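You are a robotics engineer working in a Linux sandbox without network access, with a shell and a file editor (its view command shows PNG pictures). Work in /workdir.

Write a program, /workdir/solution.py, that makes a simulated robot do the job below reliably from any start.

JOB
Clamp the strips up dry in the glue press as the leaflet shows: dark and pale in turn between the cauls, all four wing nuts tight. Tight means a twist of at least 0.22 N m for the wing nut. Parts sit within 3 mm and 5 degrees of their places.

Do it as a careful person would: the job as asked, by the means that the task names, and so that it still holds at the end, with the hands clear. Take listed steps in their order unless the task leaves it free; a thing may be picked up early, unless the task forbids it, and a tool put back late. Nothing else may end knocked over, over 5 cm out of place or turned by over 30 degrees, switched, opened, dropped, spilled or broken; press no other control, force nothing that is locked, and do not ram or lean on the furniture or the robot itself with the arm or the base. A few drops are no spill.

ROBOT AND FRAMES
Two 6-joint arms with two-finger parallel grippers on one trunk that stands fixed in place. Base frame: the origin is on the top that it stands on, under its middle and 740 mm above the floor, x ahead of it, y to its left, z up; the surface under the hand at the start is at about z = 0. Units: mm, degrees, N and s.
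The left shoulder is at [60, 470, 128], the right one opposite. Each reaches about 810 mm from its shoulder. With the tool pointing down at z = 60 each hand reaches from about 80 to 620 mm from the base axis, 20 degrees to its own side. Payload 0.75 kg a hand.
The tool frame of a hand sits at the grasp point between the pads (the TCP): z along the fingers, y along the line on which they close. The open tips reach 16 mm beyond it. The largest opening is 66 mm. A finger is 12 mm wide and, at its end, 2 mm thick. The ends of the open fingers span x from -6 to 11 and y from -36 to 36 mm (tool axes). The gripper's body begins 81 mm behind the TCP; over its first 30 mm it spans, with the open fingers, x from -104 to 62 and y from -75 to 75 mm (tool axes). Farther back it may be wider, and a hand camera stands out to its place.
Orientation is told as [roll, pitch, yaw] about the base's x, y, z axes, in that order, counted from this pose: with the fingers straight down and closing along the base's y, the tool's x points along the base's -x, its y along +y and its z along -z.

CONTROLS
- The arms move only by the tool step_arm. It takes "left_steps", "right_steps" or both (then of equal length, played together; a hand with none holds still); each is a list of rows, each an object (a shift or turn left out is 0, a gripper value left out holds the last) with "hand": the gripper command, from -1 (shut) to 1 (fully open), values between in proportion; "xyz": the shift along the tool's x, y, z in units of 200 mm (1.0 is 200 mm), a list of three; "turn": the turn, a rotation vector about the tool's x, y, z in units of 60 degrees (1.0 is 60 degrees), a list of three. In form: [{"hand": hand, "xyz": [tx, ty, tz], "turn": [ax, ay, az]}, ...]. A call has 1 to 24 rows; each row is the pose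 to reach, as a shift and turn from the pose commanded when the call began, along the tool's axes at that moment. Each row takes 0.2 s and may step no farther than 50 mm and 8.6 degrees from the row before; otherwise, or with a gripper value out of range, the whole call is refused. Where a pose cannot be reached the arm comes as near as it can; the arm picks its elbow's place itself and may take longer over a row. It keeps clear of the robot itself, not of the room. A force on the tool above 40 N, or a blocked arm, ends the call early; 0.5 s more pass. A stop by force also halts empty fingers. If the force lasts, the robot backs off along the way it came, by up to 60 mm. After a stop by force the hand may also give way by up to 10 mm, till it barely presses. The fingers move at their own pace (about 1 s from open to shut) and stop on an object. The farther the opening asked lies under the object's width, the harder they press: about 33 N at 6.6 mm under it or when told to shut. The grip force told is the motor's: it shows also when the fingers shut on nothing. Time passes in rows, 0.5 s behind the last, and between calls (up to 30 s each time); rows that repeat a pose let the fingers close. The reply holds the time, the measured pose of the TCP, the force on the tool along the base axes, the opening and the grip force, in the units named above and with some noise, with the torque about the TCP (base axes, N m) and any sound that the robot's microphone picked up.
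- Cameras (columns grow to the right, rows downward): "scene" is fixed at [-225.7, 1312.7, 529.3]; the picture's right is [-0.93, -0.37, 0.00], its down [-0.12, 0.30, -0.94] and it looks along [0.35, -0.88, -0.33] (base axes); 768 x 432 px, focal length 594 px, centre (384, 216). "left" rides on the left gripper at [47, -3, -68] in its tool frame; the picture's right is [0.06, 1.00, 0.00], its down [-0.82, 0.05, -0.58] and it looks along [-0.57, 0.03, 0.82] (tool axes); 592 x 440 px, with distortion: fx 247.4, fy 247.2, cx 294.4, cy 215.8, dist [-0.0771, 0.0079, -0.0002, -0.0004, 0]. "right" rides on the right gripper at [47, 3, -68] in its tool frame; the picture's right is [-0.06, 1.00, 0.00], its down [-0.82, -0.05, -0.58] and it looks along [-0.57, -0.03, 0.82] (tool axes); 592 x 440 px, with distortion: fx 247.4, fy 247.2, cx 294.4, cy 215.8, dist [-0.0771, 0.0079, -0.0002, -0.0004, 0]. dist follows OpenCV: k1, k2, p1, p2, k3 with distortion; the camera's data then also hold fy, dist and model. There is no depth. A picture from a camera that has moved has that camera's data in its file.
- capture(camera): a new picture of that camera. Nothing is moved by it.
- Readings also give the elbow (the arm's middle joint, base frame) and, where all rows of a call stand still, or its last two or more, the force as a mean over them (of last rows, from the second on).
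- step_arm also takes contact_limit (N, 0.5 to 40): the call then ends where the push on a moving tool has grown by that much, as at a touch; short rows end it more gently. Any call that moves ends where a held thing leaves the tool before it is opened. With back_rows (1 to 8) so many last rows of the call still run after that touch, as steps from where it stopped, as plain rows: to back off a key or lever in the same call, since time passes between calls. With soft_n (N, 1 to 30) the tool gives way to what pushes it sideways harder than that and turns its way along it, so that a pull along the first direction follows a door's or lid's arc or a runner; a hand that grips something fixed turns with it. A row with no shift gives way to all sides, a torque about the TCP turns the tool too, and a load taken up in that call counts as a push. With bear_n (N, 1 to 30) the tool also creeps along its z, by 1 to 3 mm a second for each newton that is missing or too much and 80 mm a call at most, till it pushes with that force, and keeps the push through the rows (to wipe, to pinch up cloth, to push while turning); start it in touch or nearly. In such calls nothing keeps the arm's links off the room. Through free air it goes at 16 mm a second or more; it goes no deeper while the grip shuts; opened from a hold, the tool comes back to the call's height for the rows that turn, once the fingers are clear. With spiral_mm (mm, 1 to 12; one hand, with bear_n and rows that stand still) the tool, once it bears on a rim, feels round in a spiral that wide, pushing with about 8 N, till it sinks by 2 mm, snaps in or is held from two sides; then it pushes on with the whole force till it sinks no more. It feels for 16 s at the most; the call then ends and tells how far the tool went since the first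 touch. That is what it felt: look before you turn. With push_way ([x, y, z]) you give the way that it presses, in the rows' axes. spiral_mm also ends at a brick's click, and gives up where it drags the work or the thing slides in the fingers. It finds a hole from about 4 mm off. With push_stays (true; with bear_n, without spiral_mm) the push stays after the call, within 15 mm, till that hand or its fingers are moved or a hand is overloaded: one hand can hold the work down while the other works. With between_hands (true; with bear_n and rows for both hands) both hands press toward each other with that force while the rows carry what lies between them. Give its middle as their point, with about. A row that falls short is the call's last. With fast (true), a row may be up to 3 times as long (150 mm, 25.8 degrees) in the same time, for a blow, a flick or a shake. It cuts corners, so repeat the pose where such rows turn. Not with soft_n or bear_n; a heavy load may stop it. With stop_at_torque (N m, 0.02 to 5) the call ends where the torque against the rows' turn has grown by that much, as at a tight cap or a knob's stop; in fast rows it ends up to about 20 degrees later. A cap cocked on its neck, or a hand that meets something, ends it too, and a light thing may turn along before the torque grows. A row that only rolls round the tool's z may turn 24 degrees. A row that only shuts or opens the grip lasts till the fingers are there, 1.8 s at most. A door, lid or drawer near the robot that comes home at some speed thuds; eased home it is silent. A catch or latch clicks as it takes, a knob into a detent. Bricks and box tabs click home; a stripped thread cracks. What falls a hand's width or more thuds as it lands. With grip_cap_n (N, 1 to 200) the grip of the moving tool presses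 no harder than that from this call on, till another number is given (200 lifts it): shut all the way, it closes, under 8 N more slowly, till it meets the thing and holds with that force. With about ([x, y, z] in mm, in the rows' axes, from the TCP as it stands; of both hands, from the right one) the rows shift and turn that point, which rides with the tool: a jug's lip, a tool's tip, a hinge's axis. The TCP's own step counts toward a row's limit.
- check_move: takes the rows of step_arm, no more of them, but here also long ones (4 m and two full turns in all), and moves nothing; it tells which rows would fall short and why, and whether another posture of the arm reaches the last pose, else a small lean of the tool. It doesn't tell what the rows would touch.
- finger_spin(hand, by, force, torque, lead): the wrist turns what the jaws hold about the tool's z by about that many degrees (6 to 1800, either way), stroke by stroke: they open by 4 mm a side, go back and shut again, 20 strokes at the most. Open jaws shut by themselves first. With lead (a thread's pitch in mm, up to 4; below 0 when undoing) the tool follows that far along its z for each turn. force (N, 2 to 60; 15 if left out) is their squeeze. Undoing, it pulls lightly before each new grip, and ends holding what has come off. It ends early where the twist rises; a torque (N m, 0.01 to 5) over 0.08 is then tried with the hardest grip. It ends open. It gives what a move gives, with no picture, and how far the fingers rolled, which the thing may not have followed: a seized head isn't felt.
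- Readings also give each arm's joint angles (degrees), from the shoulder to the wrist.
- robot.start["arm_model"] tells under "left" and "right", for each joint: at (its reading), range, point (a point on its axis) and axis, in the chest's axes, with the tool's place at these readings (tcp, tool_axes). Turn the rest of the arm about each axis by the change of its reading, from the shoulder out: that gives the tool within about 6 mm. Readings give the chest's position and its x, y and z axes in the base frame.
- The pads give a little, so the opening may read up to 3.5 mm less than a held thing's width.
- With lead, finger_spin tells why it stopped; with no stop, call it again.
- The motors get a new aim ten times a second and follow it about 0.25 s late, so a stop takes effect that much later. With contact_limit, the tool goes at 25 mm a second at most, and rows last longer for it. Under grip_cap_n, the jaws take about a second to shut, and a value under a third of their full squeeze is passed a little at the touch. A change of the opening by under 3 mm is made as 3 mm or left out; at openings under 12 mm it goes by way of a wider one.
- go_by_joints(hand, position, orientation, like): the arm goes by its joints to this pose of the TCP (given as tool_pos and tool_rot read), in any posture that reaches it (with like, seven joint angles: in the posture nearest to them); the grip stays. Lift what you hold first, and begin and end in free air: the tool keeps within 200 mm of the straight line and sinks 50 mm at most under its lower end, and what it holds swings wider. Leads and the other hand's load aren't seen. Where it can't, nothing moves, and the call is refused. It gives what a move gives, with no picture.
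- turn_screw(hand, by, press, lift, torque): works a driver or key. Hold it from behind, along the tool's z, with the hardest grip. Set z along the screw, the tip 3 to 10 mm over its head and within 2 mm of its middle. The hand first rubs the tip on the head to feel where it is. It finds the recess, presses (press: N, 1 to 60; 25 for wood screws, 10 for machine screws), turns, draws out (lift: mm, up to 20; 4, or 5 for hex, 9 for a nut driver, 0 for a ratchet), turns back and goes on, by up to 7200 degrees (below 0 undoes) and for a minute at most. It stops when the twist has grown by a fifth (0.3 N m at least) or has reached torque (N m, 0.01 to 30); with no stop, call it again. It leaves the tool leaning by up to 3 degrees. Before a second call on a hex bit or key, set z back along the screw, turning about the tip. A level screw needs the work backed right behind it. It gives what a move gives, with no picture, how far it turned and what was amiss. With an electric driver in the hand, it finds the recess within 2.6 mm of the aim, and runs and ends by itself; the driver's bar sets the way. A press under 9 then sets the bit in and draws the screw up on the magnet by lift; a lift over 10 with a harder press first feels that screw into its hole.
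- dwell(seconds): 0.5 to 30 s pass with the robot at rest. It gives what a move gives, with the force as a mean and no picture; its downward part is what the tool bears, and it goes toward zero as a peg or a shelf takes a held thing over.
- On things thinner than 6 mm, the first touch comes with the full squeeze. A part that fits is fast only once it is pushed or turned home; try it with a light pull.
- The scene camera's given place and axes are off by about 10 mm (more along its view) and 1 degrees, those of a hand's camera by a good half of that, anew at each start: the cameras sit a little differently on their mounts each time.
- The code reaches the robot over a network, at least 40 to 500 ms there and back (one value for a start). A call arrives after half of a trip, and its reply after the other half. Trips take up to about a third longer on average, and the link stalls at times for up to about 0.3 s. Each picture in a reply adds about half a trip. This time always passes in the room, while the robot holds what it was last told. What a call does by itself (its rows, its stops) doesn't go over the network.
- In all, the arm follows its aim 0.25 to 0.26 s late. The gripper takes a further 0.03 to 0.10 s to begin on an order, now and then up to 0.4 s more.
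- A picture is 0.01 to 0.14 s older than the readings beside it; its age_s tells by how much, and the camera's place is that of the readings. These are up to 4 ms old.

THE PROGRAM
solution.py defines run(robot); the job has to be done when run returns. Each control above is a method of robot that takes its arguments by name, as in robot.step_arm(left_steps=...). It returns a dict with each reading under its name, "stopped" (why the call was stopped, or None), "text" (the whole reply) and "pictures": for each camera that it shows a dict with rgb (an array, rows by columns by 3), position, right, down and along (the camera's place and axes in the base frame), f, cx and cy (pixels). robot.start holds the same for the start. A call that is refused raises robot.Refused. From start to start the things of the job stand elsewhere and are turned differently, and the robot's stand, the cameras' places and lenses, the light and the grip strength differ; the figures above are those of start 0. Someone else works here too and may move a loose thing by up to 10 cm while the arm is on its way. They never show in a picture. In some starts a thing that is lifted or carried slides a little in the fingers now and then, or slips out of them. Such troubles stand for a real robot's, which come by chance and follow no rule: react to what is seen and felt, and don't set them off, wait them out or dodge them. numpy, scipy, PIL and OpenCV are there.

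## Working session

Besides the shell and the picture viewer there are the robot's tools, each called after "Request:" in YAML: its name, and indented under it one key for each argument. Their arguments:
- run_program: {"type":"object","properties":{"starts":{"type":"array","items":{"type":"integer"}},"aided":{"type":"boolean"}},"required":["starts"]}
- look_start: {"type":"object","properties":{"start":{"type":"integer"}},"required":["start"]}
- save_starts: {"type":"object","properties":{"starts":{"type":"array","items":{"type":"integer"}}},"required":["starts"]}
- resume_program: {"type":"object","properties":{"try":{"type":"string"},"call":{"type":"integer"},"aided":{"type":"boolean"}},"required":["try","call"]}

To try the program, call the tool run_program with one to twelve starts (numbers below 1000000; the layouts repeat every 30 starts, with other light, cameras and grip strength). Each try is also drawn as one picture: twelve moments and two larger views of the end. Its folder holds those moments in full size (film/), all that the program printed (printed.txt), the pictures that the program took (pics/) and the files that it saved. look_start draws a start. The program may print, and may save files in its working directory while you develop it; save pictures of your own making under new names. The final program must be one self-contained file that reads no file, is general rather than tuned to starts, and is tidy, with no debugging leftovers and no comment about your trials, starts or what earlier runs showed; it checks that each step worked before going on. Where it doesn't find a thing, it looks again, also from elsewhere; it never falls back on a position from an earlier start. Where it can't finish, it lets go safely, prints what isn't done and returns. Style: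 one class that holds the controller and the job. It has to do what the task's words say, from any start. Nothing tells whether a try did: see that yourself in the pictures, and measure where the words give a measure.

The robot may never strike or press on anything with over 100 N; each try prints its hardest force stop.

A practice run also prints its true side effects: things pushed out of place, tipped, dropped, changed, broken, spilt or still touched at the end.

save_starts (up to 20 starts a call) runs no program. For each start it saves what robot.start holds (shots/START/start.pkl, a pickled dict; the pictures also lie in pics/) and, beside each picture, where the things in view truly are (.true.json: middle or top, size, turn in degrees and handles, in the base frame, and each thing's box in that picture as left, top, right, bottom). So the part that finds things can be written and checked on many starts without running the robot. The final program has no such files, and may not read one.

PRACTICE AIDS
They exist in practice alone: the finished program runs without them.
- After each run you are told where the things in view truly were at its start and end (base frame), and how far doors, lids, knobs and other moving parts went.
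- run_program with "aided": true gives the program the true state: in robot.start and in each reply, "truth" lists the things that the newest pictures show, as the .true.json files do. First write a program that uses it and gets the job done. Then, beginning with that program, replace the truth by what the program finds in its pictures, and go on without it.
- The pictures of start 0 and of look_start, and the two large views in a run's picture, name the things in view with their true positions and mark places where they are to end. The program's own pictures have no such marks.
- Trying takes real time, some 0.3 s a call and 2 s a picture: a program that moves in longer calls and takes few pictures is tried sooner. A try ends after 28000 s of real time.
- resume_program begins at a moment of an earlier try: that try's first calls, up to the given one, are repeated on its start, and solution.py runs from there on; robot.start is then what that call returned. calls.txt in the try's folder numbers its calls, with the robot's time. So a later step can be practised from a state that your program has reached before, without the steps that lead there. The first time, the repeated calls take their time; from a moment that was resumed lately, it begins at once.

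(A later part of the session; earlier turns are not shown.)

```bash
cd /workdir/dev; L(){ grep -v "identify\|settle" ../runs/$1/log.txt; }; L 056_start27 | sed -n '/stage 12/,$p' | cut -c1-200 | head -70
```

```text
== stage 12 persist ['lay_batten', 64] call 346 wall 604 cpu 100
   [346] plan cross batten: none (1.7s)
   [346] plan cross batten: right cost 12.3 gap 4.8 fall 4 open 39 | at [ 397. -199.   17.] lean 20 q6 94 str 412 -> at [271. -34. 129.] lean 20 q6 -103 str 495 (5.8s)
   [349] see cross batten: ok 0.85 n236 twist [-0.49  0.28  0.01 -0.13 -0.13  0.08]
   [351] see cross batten: ok 0.83 n250 twist [ 0.01 -0.06  0.1  -0.02 -0.17 -0.01]
   [356] grip 26.7 force 32.7
   [358] see cross batten held: ok 0.82*/0.82/0.82 n239 twist [-0.27 -0.22 -0.49  0.32 -1.06 -0.39]
   [362] see cross batten held: ok 0.79*/0.80/0.80 n239 twist [-0.13 -0.21  0.08 -0.4  -0.09  0.07]
   [364] see cross batten held: ok 0.80*/0.80/0.80 n239 twist [-0.05 -0.08  0.02 -0.2  -0.04  0.02]
   [373] see cross batten held: ok 0.80*/0.80/0.80 n238 twist [-0.04 -0.04  0.01 -0.07 -0.01  0.02]
   [373] poke True off [-0.33  0.23 -5.91] lean 0.4
   [378] see cross batten: ok 0.80 n196 twist [ 0.86  0.98 -0.33 -0.89 -0.18 -0.01]
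   [378] seated cross batten [  0.82  64.98 119.69] lean 0.9
== stage 13 persist ['lay_batten', -64] call 378 wall 678 cpu 114
   [378] plan cross batten: none (1.3s)
   [382] see cross batten: ok 0.86 n135 twist [-0.41 -0.18 -0.2  -0.27  0.    0.01]
   [384] bear t: 858.4 left_tool_pos: [402.3, 1.8, 37.4] left_tool_rot: [-2.6, -23.1, -90.3] left_wrist_force: [-5.4, 3.0, 7.4] left_ft_torque: [0.01, 0.03, 0.12] left_width: 4.3 left_grasp_force: 0.1
   [386] see cross batten: NO 0.31 n158 twist [-8.34 -2.73 -0.06 -0.01 -0.07  4.3 ]
   [386] find_again cross batten [397.88 -22.1    7.9 ]
found cross batten 460 moved [-28.5  625.69   5.25] lean 24 placed False
>> slid 460 cross batten asked [30.41  0.17  0.17] got [ -7.21 625.81   5.36] open 4
   [460] plan cross batten: none (0.3s)
   [460] plan cross batten: left cost 2.6 gap 5.0 fall 0 open 39 | at [374. 623.  24.] lean 24 q6 -109 str 430 -> at [345. 419.  25.] lean 24 q6 -67 str 367 (1.2s)
   [464] see cross batten: NO 0.22 n183 twist [-10.67   0.9    0.14   0.    -0.03   0.69]
   [464] find_again cross batten [369.38 603.59  13.14]
found cross batten 471 moved [122.45  -0.98  -4.9 ] lean 22 placed False
   [471] plan cross batten: none (0.2s)
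   [471] plan cross batten: left cost 3.1 gap 2.8 fall 0 open 39 | at [496. 596.  23.] lean 26 q6 -100 str 521 -> at [357. 396.  29.] lean 26 q6 -55 str 400 (1.3s)
   [474] see cross batten: NO 0.21 n194 twist [-4.77 -0.27  0.24 -0.02  0.   -0.58]
   [474] find_again cross batten [491.83 602.6    8.25]
found cross batten 549 moved [-122.      1.78    3.75] lean 24 placed False
   [549] plan cross batten: none (0.3s)
   [549] plan cross batten: left cost 3.1 gap 4.3 fall 0 open 39 | at [374. 623.  24.] lean 24 q6 -106 str 427 -> at [345. 418.  29.] lean 24 q6 -63 str 370 (1.2s)
   [553] see cross batten: NO 0.17 n166 twist [-1.98 -0.16 -0.18  0.08  0.05 -2.45]
   [553] find_again cross batten [369.83 604.38  11.99]
found cross batten 560 moved [121.92  -1.54  -4.15] lean 22 placed False
   [560] plan cross batten: none (0.2s)
   [560] plan cross batten: left cost 3.1 gap 2.8 fall 0 open 39 | at [495. 594.  22.] lean 32 q6 -95 str 509 -> at [359. 399.  27.] lean 32 q6 -34 str 414 (1.3s)
   [563] see cross batten: NO 0.23 n176 twist [ 4.06 -0.08 -0.07 -0.   -0.01 -0.06]
   [563] find_again cross batten [491.76 602.85   7.84]
found cross batten 638 moved [-148.08 -769.81   11.58] lean 1 placed False
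   [638] plan cross batten: none (0.0s)
   [638] plan cross batten: none (0.0s)
Trying again, as there is no way to take a cross batten.
   [638] recover
   [640] plan cross batten: none (0.0s)
   [640] plan cross batten: none (0.0s)
Trying again, as there is no way to take a cross batten.
   [640] recover
   [642] plan cross batten: none (0.0s)
   [642] plan cross batten: none (0.0s)
Trying again, as there is no way to take a cross batten.
   [642] recover
   [644] plan cross batten: none (0.0s)
   [644] plan cross batten: none (0.0s)
Trying again, as there is no way to take a cross batten.
   [644] recover
   [646] plan cross batten: none (0.0s)
   [646] plan cross batten: none (0.0s)
Trying again, as there is no way to take a cross batten.
   [646] recover
   [648] plan cross batten: none (0.0s)
   [648] plan cross batten: none (0.0s)
Not done, as there is no way to take a cross batten: cross battens, washers, wing nuts, tightening.
end: stage 13 call 651 pics 220 wall 4030 cpu 1349
```

```bash
cd /workdir/dev; L(){ grep -v "identify\|settle" ../runs/$1/log.txt; }; L 056_start24 | sed -n '/stage 12/,$p' | cut -c1-200 | head -60
```

```text
== stage 12 persist ['lay_batten', 64] call 356 wall 630 cpu 100
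   [356] plan cross batten: right cost 11.7 gap 4.8 fall 0 open 39 | at [356. -89.  17.] lean 10 q6 -22 str 523 -> at [203.  17. 129.] lean 10 q6 -100 str 538 (6.5s)
   [359] see cross batten: ok 0.86 n157 twist [-0.34  0.19 -0.37 -0.21  0.07 -0.03]
   [361] see cross batten: ok 0.85 n172 twist [ 0.01  0.06 -0.06  0.04 -0.01  0.01]
   [366] grip 27.4 force 22.4
   [368] see cross batten held: ok 0.79*/0.79/0.79 n177 twist [-1.08  0.16  0.02  0.23  0.22  0.5 ]
   [371] see cross batten held: ok 0.77*/0.78/0.78 n177 twist [-0.13  0.07 -0.03 -0.01 -0.26 -0.07]
   [375] see cross batten held: ok 0.79*/0.80/0.79 n179 twist [-0.03  0.02 -0.01  0.   -0.1  -0.02]
   [379] see cross batten held: ok 0.82*/0.81/0.82 n178 twist [-0.    0.   -0.02 -0.02 -0.04 -0.01]
   [379] poke True off [ 0.59 -0.89 -3.96] lean 0.3
   [384] see cross batten: ok 0.78 n187 twist [ 0.95 -0.35 -0.55 -0.64 -0.   -0.36]
   [384] seated cross batten [  0.93  63.66 119.46] lean 0.7
== stage 13 persist ['lay_batten', -64] call 384 wall 687 cpu 112
   [384] plan cross batten: none (0.3s)
   [384] plan cross batten: left cost 0.4 gap 6.0 fall 0 open 39 | at [485. 259.  20.] lean 0 q6 -33 str 484 -> at [354. 400.  20.] lean 0 q6 14 str 316 (1.0s)
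   [388] see cross batten: ok 0.86 n223 twist [-0.18 -0.33 -0.15 -0.26 -0.17 -0.03]
   [390] see cross batten: ok 0.86 n259 twist [-0.02  0.   -0.05 -0.04 -0.1  -0.02]
   [395] grip 27.0 force 22.0
   [397] see cross batten held: ok 0.84*/0.84/0.84 n273 twist [-0.89 -0.5   0.62  0.07 -0.3  -0.06]
   [399] see cross batten held: ok 0.84*/0.84/0.84 n273 twist [-0.03  0.08  0.05 -0.11  0.02  0.01]
   [405] see cross batten: ok 0.86 n228 twist [ 0.69 -0.96  0.2  -0.02 -0.34 -0.01]
   [405] plan cross batten: none (0.4s)
   [405] plan cross batten: left cost 0.0 gap 6.0 fall 0 open 39 | at [359. 399.  17.] lean 24 q6 10 str 394 -> at [357. 305.  18.] lean 24 q6 0 str 427 (0.5s)
   [407] see cross batten: ok 0.86 n215 twist [-0.34  0.06 -0.01  0.03 -0.03 -0.01]
   [409] see cross batten: ok 0.86 n262 twist [-0.    0.28  0.25  0.02 -0.13  0.01]
   [413] grip 27.0 force 22.3
   [415] see cross batten held: ok 0.82*/0.82/0.82 n317 twist [ 0.05  0.14  0.31  0.33 -0.09  0.12]
   [417] see cross batten held: ok 0.83*/0.83/0.83 n317 twist [-0.02 -0.06 -0.01  0.03 -0.01 -0.02]
   [423] see cross batten: ok 0.86 n231 twist [ 0.54 -0.49 -0.36 -0.01 -0.01  0.36]
   [423] plan cross batten: none (0.3s)
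   [423] plan cross batten: left cost 0.1 gap 6.0 fall 0 open 39 | at [349. 310.  21.] lean 24 q6 -7 str 260 -> at [349. 430.  21.] lean 24 q6 23 str 223 (0.5s)
   [425] see cross batten: ok 0.86 n195 twist [ 0.28 -0.31  0.36  0.02  0.02 -0.05]
   [427] see cross batten: ok 0.86 n234 twist [0.11 0.09 0.17 0.   0.09 0.01]
   [432] grip 27.0 force 22.2
   [434] see cross batten held: ok 0.84*/0.84/0.84 n221 twist [0.08 1.49 0.43 0.2  0.   0.19]
   [436] see cross batten held: ok 0.86*/0.86/0.86 n222 twist [-0.03  0.05 -0.   -0.07  0.    0.01]
   [442] see cross batten: ok 0.86 n214 twist [-0.6  -0.23  0.17 -0.04  0.1   0.09]
   [442] plan cross batten: none (0.4s)
   [442] plan cross batten: left cost 0.7 gap 6.0 fall 0 open 39 | at [360. 429.  16.] lean 36 q6 6 str 422 -> at [355. 331.  16.] lean 36 q6 -18 str 430 (0.5s)
   [444] see cross batten: ok 0.86 n214 twist [-0.27  0.24 -0.13  0.02  0.07  0.01]
   [446] see cross batten: ok 0.85 n261 twist [-0.05  0.13  0.09  0.08  0.07  0.01]
   [450] grip 27.0 force 21.8
   [452] see cross batten held: ok 0.81*/0.81/0.81 n318 twist [-0.05  2.39  0.08  0.27  0.1   0.51]
   [454] see cross batten held: ok 0.82*/0.82/0.82 n318 twist [-0.04 -0.11 -0.01  0.11 -0.1  -0.04]
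   [460] see cross batten: ok 0.86 n233 twist [ 0.21 -0.27  0.08  0.14  0.09  0.22]
   [460] plan cross batten: none (0.5s)
   [460] plan cross batten: left cost 0.1 gap 6.0 fall 0 open 39 | at [353. 334.  19.] lean 12 q6 -26 str 368 -> at [355. 457.  19.] lean 12 q6 -19 str 343 (1.3s)
   [462] see cross batten: ok 0.86 n221 twist [ 0.09  0.1  -0.35 -0.18 -0.14 -0.01]
   [464] see cross batten: ok 0.86 n263 twist [-0.25 -0.04  0.05 -0.14 -0.13 -0.02]
   [468] grip 27.0 force 21.9
   [470] see cross batten held: ok 0.85*/0.85/0.85 n301 twist [-0.    0.06  0.42  0.08 -0.25  0.  ]
   [472] see cross batten held: ok 0.84*/0.84/0.84 n302 twist [0.01 0.05 0.04 0.01 0.03 0.01]
   [478] see cross batten: ok 0.86 n234 twist [ 0.9   0.02  0.22 -0.17 -0.31 -0.16]
   [478] plan cross batten: none (0.5s)
   [478] plan cross batten: left cost 0.3 gap 6.0 fall 0 open 39 | at [352. 459.  21.] lean 12 q6 -41 str 270 -> at [351. 340.  21.] lean 12 q6 36 str 294 (0.9s)
   [480] see cross batten: ok 0.86 n214 twist [ 0.14 -0.13  0.09  0.05  0.03 -0.01]
   [482] see cross batten: ok 0.86 n248 twist [ 0.16 -0.05  0.17  0.03  0.05  0.01]
   [487] grip 27.0 force 21.5
   [489] see cross batten held: ok 0.85*/0.85/0.85 n250 twist [-1.06 -0.78  0.61  0.17 -0.01 -0.24]
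   [491] see cross batten held: ok 0.84*/0.84/0.84 n249 twist [-0.12  0.02 -0.01 -0.19  0.02 -0.  ]
```

```bash
cd /workdir/dev; L(){ grep -v "identify\|settle" ../runs/$1/log.txt; }; L 056_start26 | sed -n '/stage 4 /,$p' | cut -c1-200 | head -135
```

```text
== stage 4 persist ['stack', 'green caul', 28.0] call 136 wall 252 cpu 42
   [136] plan green caul: right cost 1.0 gap 4.8 fall 4 open 55 | at [ 290. -281.   17.] lean 0 q6 47 str 312 -> at [246. -96.  45.] lean 0 q6 -24 str 434 (0.6s)
   [139] see green caul: ok 0.87 n222 twist [ 0.21 -0.24 -0.37  0.08 -0.2   0.06]
   [141] see green caul: ok 0.87 n240 twist [-0.01 -0.13  0.01 -0.03 -0.04  0.01]
   [146] grip 43.0 force 30.8
   [148] see green caul held: ok 0.78*/0.78/0.78 n246 twist [ 0.46 -0.06  0.33  0.11 -0.01 -0.08]
   [151] see green caul held: ok 0.81*/0.82/0.82 n244 twist [-0.08  0.16 -0.03 -0.03 -0.01 -0.01]
   [153] see green caul held: ok 0.79*/0.80/0.80 n244 twist [ 0.01  0.15  0.08 -0.07 -0.06  0.01]
   [156] see green caul held: ok 0.80*/0.80/0.80 n244 twist [ 0.02  0.07  0.09 -0.07  0.02  0.01]
   [156] poke True off [-0.75  0.68 -5.56] lean 0.2
   [161] see green caul: ok 0.72 n198 twist [ 0.06 -0.13 -0.25  0.1   0.38 -0.12]
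   [161] see guide pin: ok 0.80 n42 twist [ 0.12 -0.01 -0.02 -0.91 -0.19 -0.01]
   [161] see guide pin: ok 0.77 n38 twist [ 0.11  0.06 -0.04 -0.99  0.05  0.01]
   [161] see green caul: ok 0.73 n201 twist [ 0.01 -0.13 -0.58  0.21  1.07 -0.01]
   [161] seated green caul [ 0.05  0.76 33.25] lean 1.5
== stage 5 persist ['stack', 'dark strip', 40.0] call 161 wall 299 cpu 50
   [161] plan dark strip: left cost 4.3 gap 4.8 fall 0 open 55 | at [284. 150.  19.] lean 25 q6 87 str 358 -> at [ 245. -116.   59.] lean 25 q6 -30 str 550 (1.7s)
   [164] see dark strip: ok 0.82 n167 twist [ 1.14 -0.24 -0.65 -0.06 -0.03 -0.08]
   [166] see dark strip: ok 0.83 n182 twist [ 0.11 -0.13  0.01  0.05  0.01 -0.01]
   [170] grip 43.2 force 31.1
   [172] see dark strip held: ok 0.72*/0.72/0.71 n186 twist [ 0.19 -0.45  0.36  0.09 -0.03 -0.03]
   [175] see dark strip held: ok 0.67*/0.67/0.70 n185 twist [-0.06  0.04 -0.02  0.05 -0.01 -0.04]
   [178] see dark strip held: ok 0.78*/0.78/0.78 n185 twist [-0.   -0.02  0.01  0.03 -0.   -0.02]
   [184] see dark strip held: ok 0.80*/0.80/0.80 n186 twist [-0.01  0.09  0.02 -0.01 -0.01  0.01]
   [184] poke True off [-0.36  0.15 -5.29] lean 0.1
   [191] see dark strip: ok 0.70 n207 twist [ 0.14  0.4  -0.23  0.15  0.42  0.3 ]
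   [191] see guide pin: ok 0.67 n37 twist [-0.03 -0.11 -0.03  1.36  0.24  0.01]
   [191] see guide pin: ok 0.79 n36 twist [ 0.23 -0.06 -0.03  1.03  0.06  0.03]
   [191] see dark strip: ok 0.67 n212 twist [-0.01 -0.12 -0.29  0.18  1.18  0.02]
   [191] seated dark strip [ 0.11 -0.9  44.54] lean 1.7
== stage 6 persist ['stack', 'pale strip', 50.0] call 191 wall 354 cpu 60
   [191] plan pale strip: right cost 0.6 gap 4.8 fall 0 open 55 | at [ 239. -367.   17.] lean 5 q6 25 str 241 -> at [246. -95.  67.] lean 5 q6 -22 str 456 (0.4s)
   [194] see pale strip: ok 0.87 n231 twist [ 0.28 -0.17 -0.3   0.09 -0.16  0.02]
   [196] see pale strip: ok 0.87 n250 twist [ 0.05  0.26  0.18 -0.   -0.04 -0.  ]
   [202] grip 42.8 force 31.1
   [204] see pale strip held: ok 0.86*/0.86/0.86 n272 twist [ 0.87  0.8   0.44  0.45 -5.39 -0.09]
   [207] see pale strip held: ok 0.20/0.82*/0.82 n319 twist [-0.07  0.37 -0.32 12.45  0.61 -0.82]
   [209] see pale strip held: ok 0.82*/0.82/0.82 n319 twist [-0.02  0.07 -0.04 -0.06  0.11  0.03]
   [214] see pale strip held: ok 0.83*/0.83/0.83 n319 twist [-0.    0.   -0.02 -0.02  0.05  0.03]
   [214] poke True off [-1.16  1.06 -4.27] lean 0.3
   [219] see pale strip: ok 0.84 n216 twist [-0.01 -0.11 -0.07  0.05  0.19 -0.43]
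   [219] see guide pin: ok 0.64 n36 twist [-0.08 -0.02 -0.03 -0.28 -0.6   0.01]
   [219] see guide pin: ok 0.71 n31 twist [ 0.29  0.08 -0.02 -0.06  0.59  0.03]
   [219] see pale strip: ok 0.84 n220 twist [-0.02 -0.07 -0.05  0.09  0.39  0.01]
   [219] seated pale strip [-0.03  1.   54.9 ] lean 0.6
== stage 7 persist ['stack', 'dark strip', 60.0] call 219 wall 401 cpu 66
   [219] plan dark strip: left cost 3.6 gap 4.8 fall 12 open 55 | at [200. 232.  19.] lean 20 q6 93 str 265 -> at [245. -99.  79.] lean 20 q6 -28 str 555 (1.1s)
   [222] see dark strip: ok 0.86 n181 twist [ 1.66 -0.94  0.27  0.03 -0.06 -0.1 ]
   [224] see dark strip: ok 0.83 n194 twist [-0.07  0.03  0.04  0.02  0.1  -0.01]
   [229] grip 43.2 force 30.8
   [231] see dark strip held: ok 0.56*/0.57/0.56 n196 twist [ 0.16  0.25  0.69  0.16 -0.09 -0.04]
   [232] !! stopped in row 20 (left hand): the held thing left the tool; the commanded pose is now the measured one | []
Trying again, as the left arm was stopped.
   [232] recover
   [235] find_again dark strip [235.07 -54.93 205.97]
found dark strip 242 moved [  -2.23   23.01 -130.87] lean 32 placed False
   [242] plan dark strip: none (2.1s)
   [242] plan dark strip: left cost 5.6 gap 4.8 fall 28 open 55 | at [252. 340.  17.] lean 20 q6 18 str 300 -> at [246. -92.  77.] lean 20 q6 151 str 548 (1.2s)
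   [245] see dark strip: ok 0.86 n253 twist [ 1.3  -0.6  -0.48  0.09 -0.42 -0.03]
   [247] see dark strip: ok 0.84 n287 twist [-0.27  0.   -0.06  0.05 -0.02  0.01]
   [251] grip 43.2 force 31.2
   [253] see dark strip held: ok 0.58*/0.57/0.58 n305 twist [ 0.65  1.32  0.04  0.12 -0.04  0.14]
   [256] see dark strip held: ok 0.21/0.67*/0.68 n295 twist [-0.23 -0.61 -4.71  0.18 -0.51 -0.53]
   [259] see dark strip held: ok 0.68*/0.68/0.68 n293 twist [-0.02  0.06 -0.05 -0.01 -0.03  0.  ]
   [266] see dark strip held: ok 0.23/0.67*/0.65 n300 twist [ 0.01  0.21 -0.03  2.07 -0.17  0.04]
   [268] see dark strip held: ok 0.24/0.64*/0.64 n307 twist [ 0.01  0.12  0.13  2.95 -0.08 -0.05]
   [268] poke False off [ 1.2  -0.88 -4.91] lean 2.8
   [272] see pale strip: ok 0.86 n65 twist [ 1.13  0.4   0.06 -0.04  0.32 -0.33]
   [272] see guide pin: ok 0.85 n27 twist [-0.04  0.02 -0.05 -0.63 -0.32  0.  ]
   [272] see guide pin: ok 0.76 n41 twist [ 0.06 -0.05  0.03  0.41  0.29  0.01]
   [275] see dark strip held: ok 0.65*/0.65/0.65 n308 twist [-0.01 -0.09  0.   -0.01 -0.15  0.  ]
   [281] see dark strip held: ok 0.64*/0.64/0.64 n307 twist [-0.   -0.01 -0.01 -0.01 -0.04  0.01]
   [289] see dark strip held: ok 0.66*/0.66/0.66 n305 twist [ 0.01 -0.02 -0.04  0.02 -0.06  0.01]
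   [289] poke True off [ 0.52  0.23 -3.61] lean 3.5
   [293] see dark strip held: ok 0.65*/0.65/0.65 n296 twist [ 0.   -0.03 -0.03  0.    0.04  0.01]
   [293] poke True off [-0.27  0.55 -5.4 ] lean 2.1
   [299] see dark strip: NO 0.24 n163 twist [ 3.5   1.31 -0.02  0.04  0.02 -1.27]
   [299] see guide pin: ok 0.50 n32 twist [ 0.04 -0.06 -0.02  0.38  0.71 -0.  ]
   [299] see guide pin: ok 0.58 n28 twist [ 0.04  0.02 -0.04  0.16  0.4   0.  ]
   [299] see dark strip: NO 0.25 n161 twist [ 0.93  0.5   0.11  0.4   0.13 -0.28]
Trying again, as the dark strip is not seen in its place.
   [299] recover
   [301] find_again dark strip [245.38 -98.43  65.05]
found dark strip 307 moved [ 1.58 -2.08  4.96] lean 11 placed True
   [309] see dark strip: ok 0.45 n159 twist [ 1.66 -0.79  0.11 -0.28  0.   -1.21]
   [309] see guide pin: NO 0.03 n33 twist [-0.1   0.13  0.02 -0.67 -0.73  0.  ]
   [309] see guide pin: ok 0.78 n21 twist [-0.07  0.76 -0.18 -1.05  0.03 -0.05]
   [309] see dark strip: ok 0.46 n166 twist [-0.02  1.04  1.28 -0.42 -0.   -0.02]
   [309] seated dark strip [ 3.27 -0.76 71.28] lean 12.0
== stage 8 persist ['stack', 'pale strip', 70.0] call 309 wall 683 cpu 136
   [309] plan pale strip: right cost 2.5 gap 4.8 fall 20.0 open 55 | at [ 291. -435.   17.] lean 10 q6 9 str 285 -> at [245. -94.  87.] lean 10 q6 -21 str 478 (2.7s)
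   [312] see pale strip: ok 0.87 n240 twist [ 0.59 -0.01 -0.13  0.03 -0.13  0.01]
   [314] see pale strip: ok 0.87 n262 twist [-0.02  0.2   0.07  0.01 -0.03  0.01]
   [318] grip 42.8 force 30.7
   [320] see pale strip held: ok 0.80*/0.80/0.80 n270 twist [ 0.17 -0.84  0.23 -0.05 -0.02 -0.01]
   [323] see pale strip held: ok 0.20/0.85*/0.85 n259 twist [-0.07  0.08 -5.39  0.18  0.17 -0.08]
   [325] see pale strip held: ok 0.86*/0.86/0.85 n258 twist [ 0.    0.03 -0.04  0.   -0.01  0.  ]
   [332] see pale strip held: ok 0.25/0.86*/0.86 n263 twist [ 0.02  0.21 -0.04  1.68 -0.17  0.03]
   [334] see pale strip held: ok 0.27/0.85*/0.85 n271 twist [ 0.03  0.26  0.06  2.15 -0.08 -0.03]
   [334] poke False off [ 1.14  2.21 -5.17] lean 0.7
   [337] see dark strip: NO 0.20 n96 twist [ 0.52 -0.46 -0.03 -0.09  0.05  0.07]
   [337] see guide pin: NO 0.13 n29 twist [ 0.04  0.17  0.07 -2.44  1.17 -0.01]
   [337] see guide pin: ok 0.63 n28 twist [ 0.02  0.07 -0.05 -0.77 -0.24 -0.  ]
   [339] see pale strip held: ok 0.84*/0.84/0.84 n273 twist [-0.    0.04  0.04 -0.01  0.03 -0.  ]
   [342] see pale strip held: ok 0.85*/0.85/0.85 n272 twist [-0.   -0.   -0.    0.02  0.01 -0.01]
   [347] see pale strip held: ok 0.26/0.85*/0.84 n279 twist [ 0.01  0.1   0.03  2.31 -0.19  0.02]
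   [349] see pale strip held: ok 0.29/0.85*/0.84 n290 twist [ 0.01  0.26  0.2   2.73 -0.36  0.04]
   [349] poke False off [ 0.27  1.26 -6.36] lean 0.2
   [352] see dark strip: NO 0.41 n97 twist [ 0.22 -1.5   0.24 -0.32  0.03 -0.42]
   [352] see guide pin: NO 0.35 n30 twist [ 0.09  0.23  0.08 -4.82  0.63 -0.02]
   [352] see guide pin: ok 0.78 n28 twist [ 0.12  0.07 -0.03 -0.23  0.16  0.01]
   [354] see pale strip held: ok 0.84*/0.84/0.84 n291 twist [-0.    0.03  0.02  0.01 -0.02  0.  ]
   [356] see pale strip held: ok 0.85*/0.84/0.84 n290 twist [-0.01 -0.   -0.02  0.02 -0.01 -0.  ]
   [360] see pale strip held: ok 0.26/0.84*/0.84 n300 twist [ 0.   -0.04  0.08  2.45 -0.25  0.  ]
   [362] see pale strip held: ok 0.26/0.83*/0.83 n312 twist [ 0.03  0.3   0.15  3.06 -0.28  0.05]
   [362] poke False off [-0.42  3.44 -6.45] lean 0.0
   [366] see dark strip: ok 0.46 n95 twist [ 0.34 -1.08  0.56 -0.54 -0.05 -0.32]
   [366] see guide pin: NO 0.27 n31 twist [ 0.16  0.26  0.12 -0.39  1.   -0.02]
   [366] see guide pin: NO 0.43 n30 twist [ 0.32  0.17  0.01 -0.56  1.24  0.02]
   [369] see pale strip held: ok 0.84*/0.84/0.84 n311 twist [-0.01 -0.03  0.01  0.03 -0.01 -0.01]
   [372] see pale strip held: ok 0.84*/0.84/0.84 n309 twist [ 0.   -0.01 -0.01  0.01 -0.   -0.  ]
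   [376] see pale strip held: ok 0.84*/0.84/0.84 n309 twist [-0.    0.    0.    0.03  0.   -0.  ]
   [378] see pale strip held: ok 0.83*/0.84/0.84 n310 twist [-0.   -0.07 -0.05 -0.09  0.02  0.01]
   [378] poke False off [ 0.92  0.63 -1.61] lean 0.5
   [382] see dark strip: NO 0.38 n107 twist [ 0.16 -0.16  0.12  0.04  0.08  0.05]
   [382] see guide pin: NO 0.38 n31 twist [ 0.02  0.18  0.07 -2.16  1.66 -0.01]
   [382] see guide pin: ok 0.80 n27 twist [ 0.04  0.22 -0.08 -4.02  0.43 -0.01]
   [385] see pale strip held: ok 0.83*/0.84/0.84 n309 twist [ 0.   -0.06 -0.04 -0.11  0.03  0.01]
   [387] see pale strip held: ok 0.83*/0.84/0.84 n309 twist [ 0.   -0.05 -0.05 -0.08  0.02  0.01]
   [392] see pale strip held: ok 0.27/0.84*/0.84 n316 twist [ 0.02  0.13  0.06  1.64 -0.09  0.04]
   [394] see pale strip held: ok 0.25/0.84*/0.84 n326 twist [ 0.02  0.2   0.13  2.95 -0.38  0.06]
   [394] poke False off [-0.04  2.   -6.31] lean 0.3
   [398] see dark strip: NO 0.44 n102 twist [ 0.17  0.04  0.2  -0.01  0.05  0.04]
   [398] see guide pin: NO 0.35 n31 twist [ 0.14  0.07  0.04 -2.2   1.63 -0.01]
   [398] see guide pin: ok 0.75 n27 twist [ 0.08  0.06 -0.04 -0.32 -0.11  0.  ]
```

```bash
cd /workdir; ls; wc -l src/*
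```

```text
dev
job.py
pics
runs
shots
solution.py
src
src_028
src_038
src_046
src_055
start0
v
   192 src/p1_geometry.py
   258 src/p2_shapes.py
   242 src/p3_state.py
   193 src/p4_vision.py
   134 src/p5_motion.py
   150 src/p6_plan.py
   237 src/p7_find.py
   238 src/p8_handle.py
   300 src/p9_job.py
  1944 total
```

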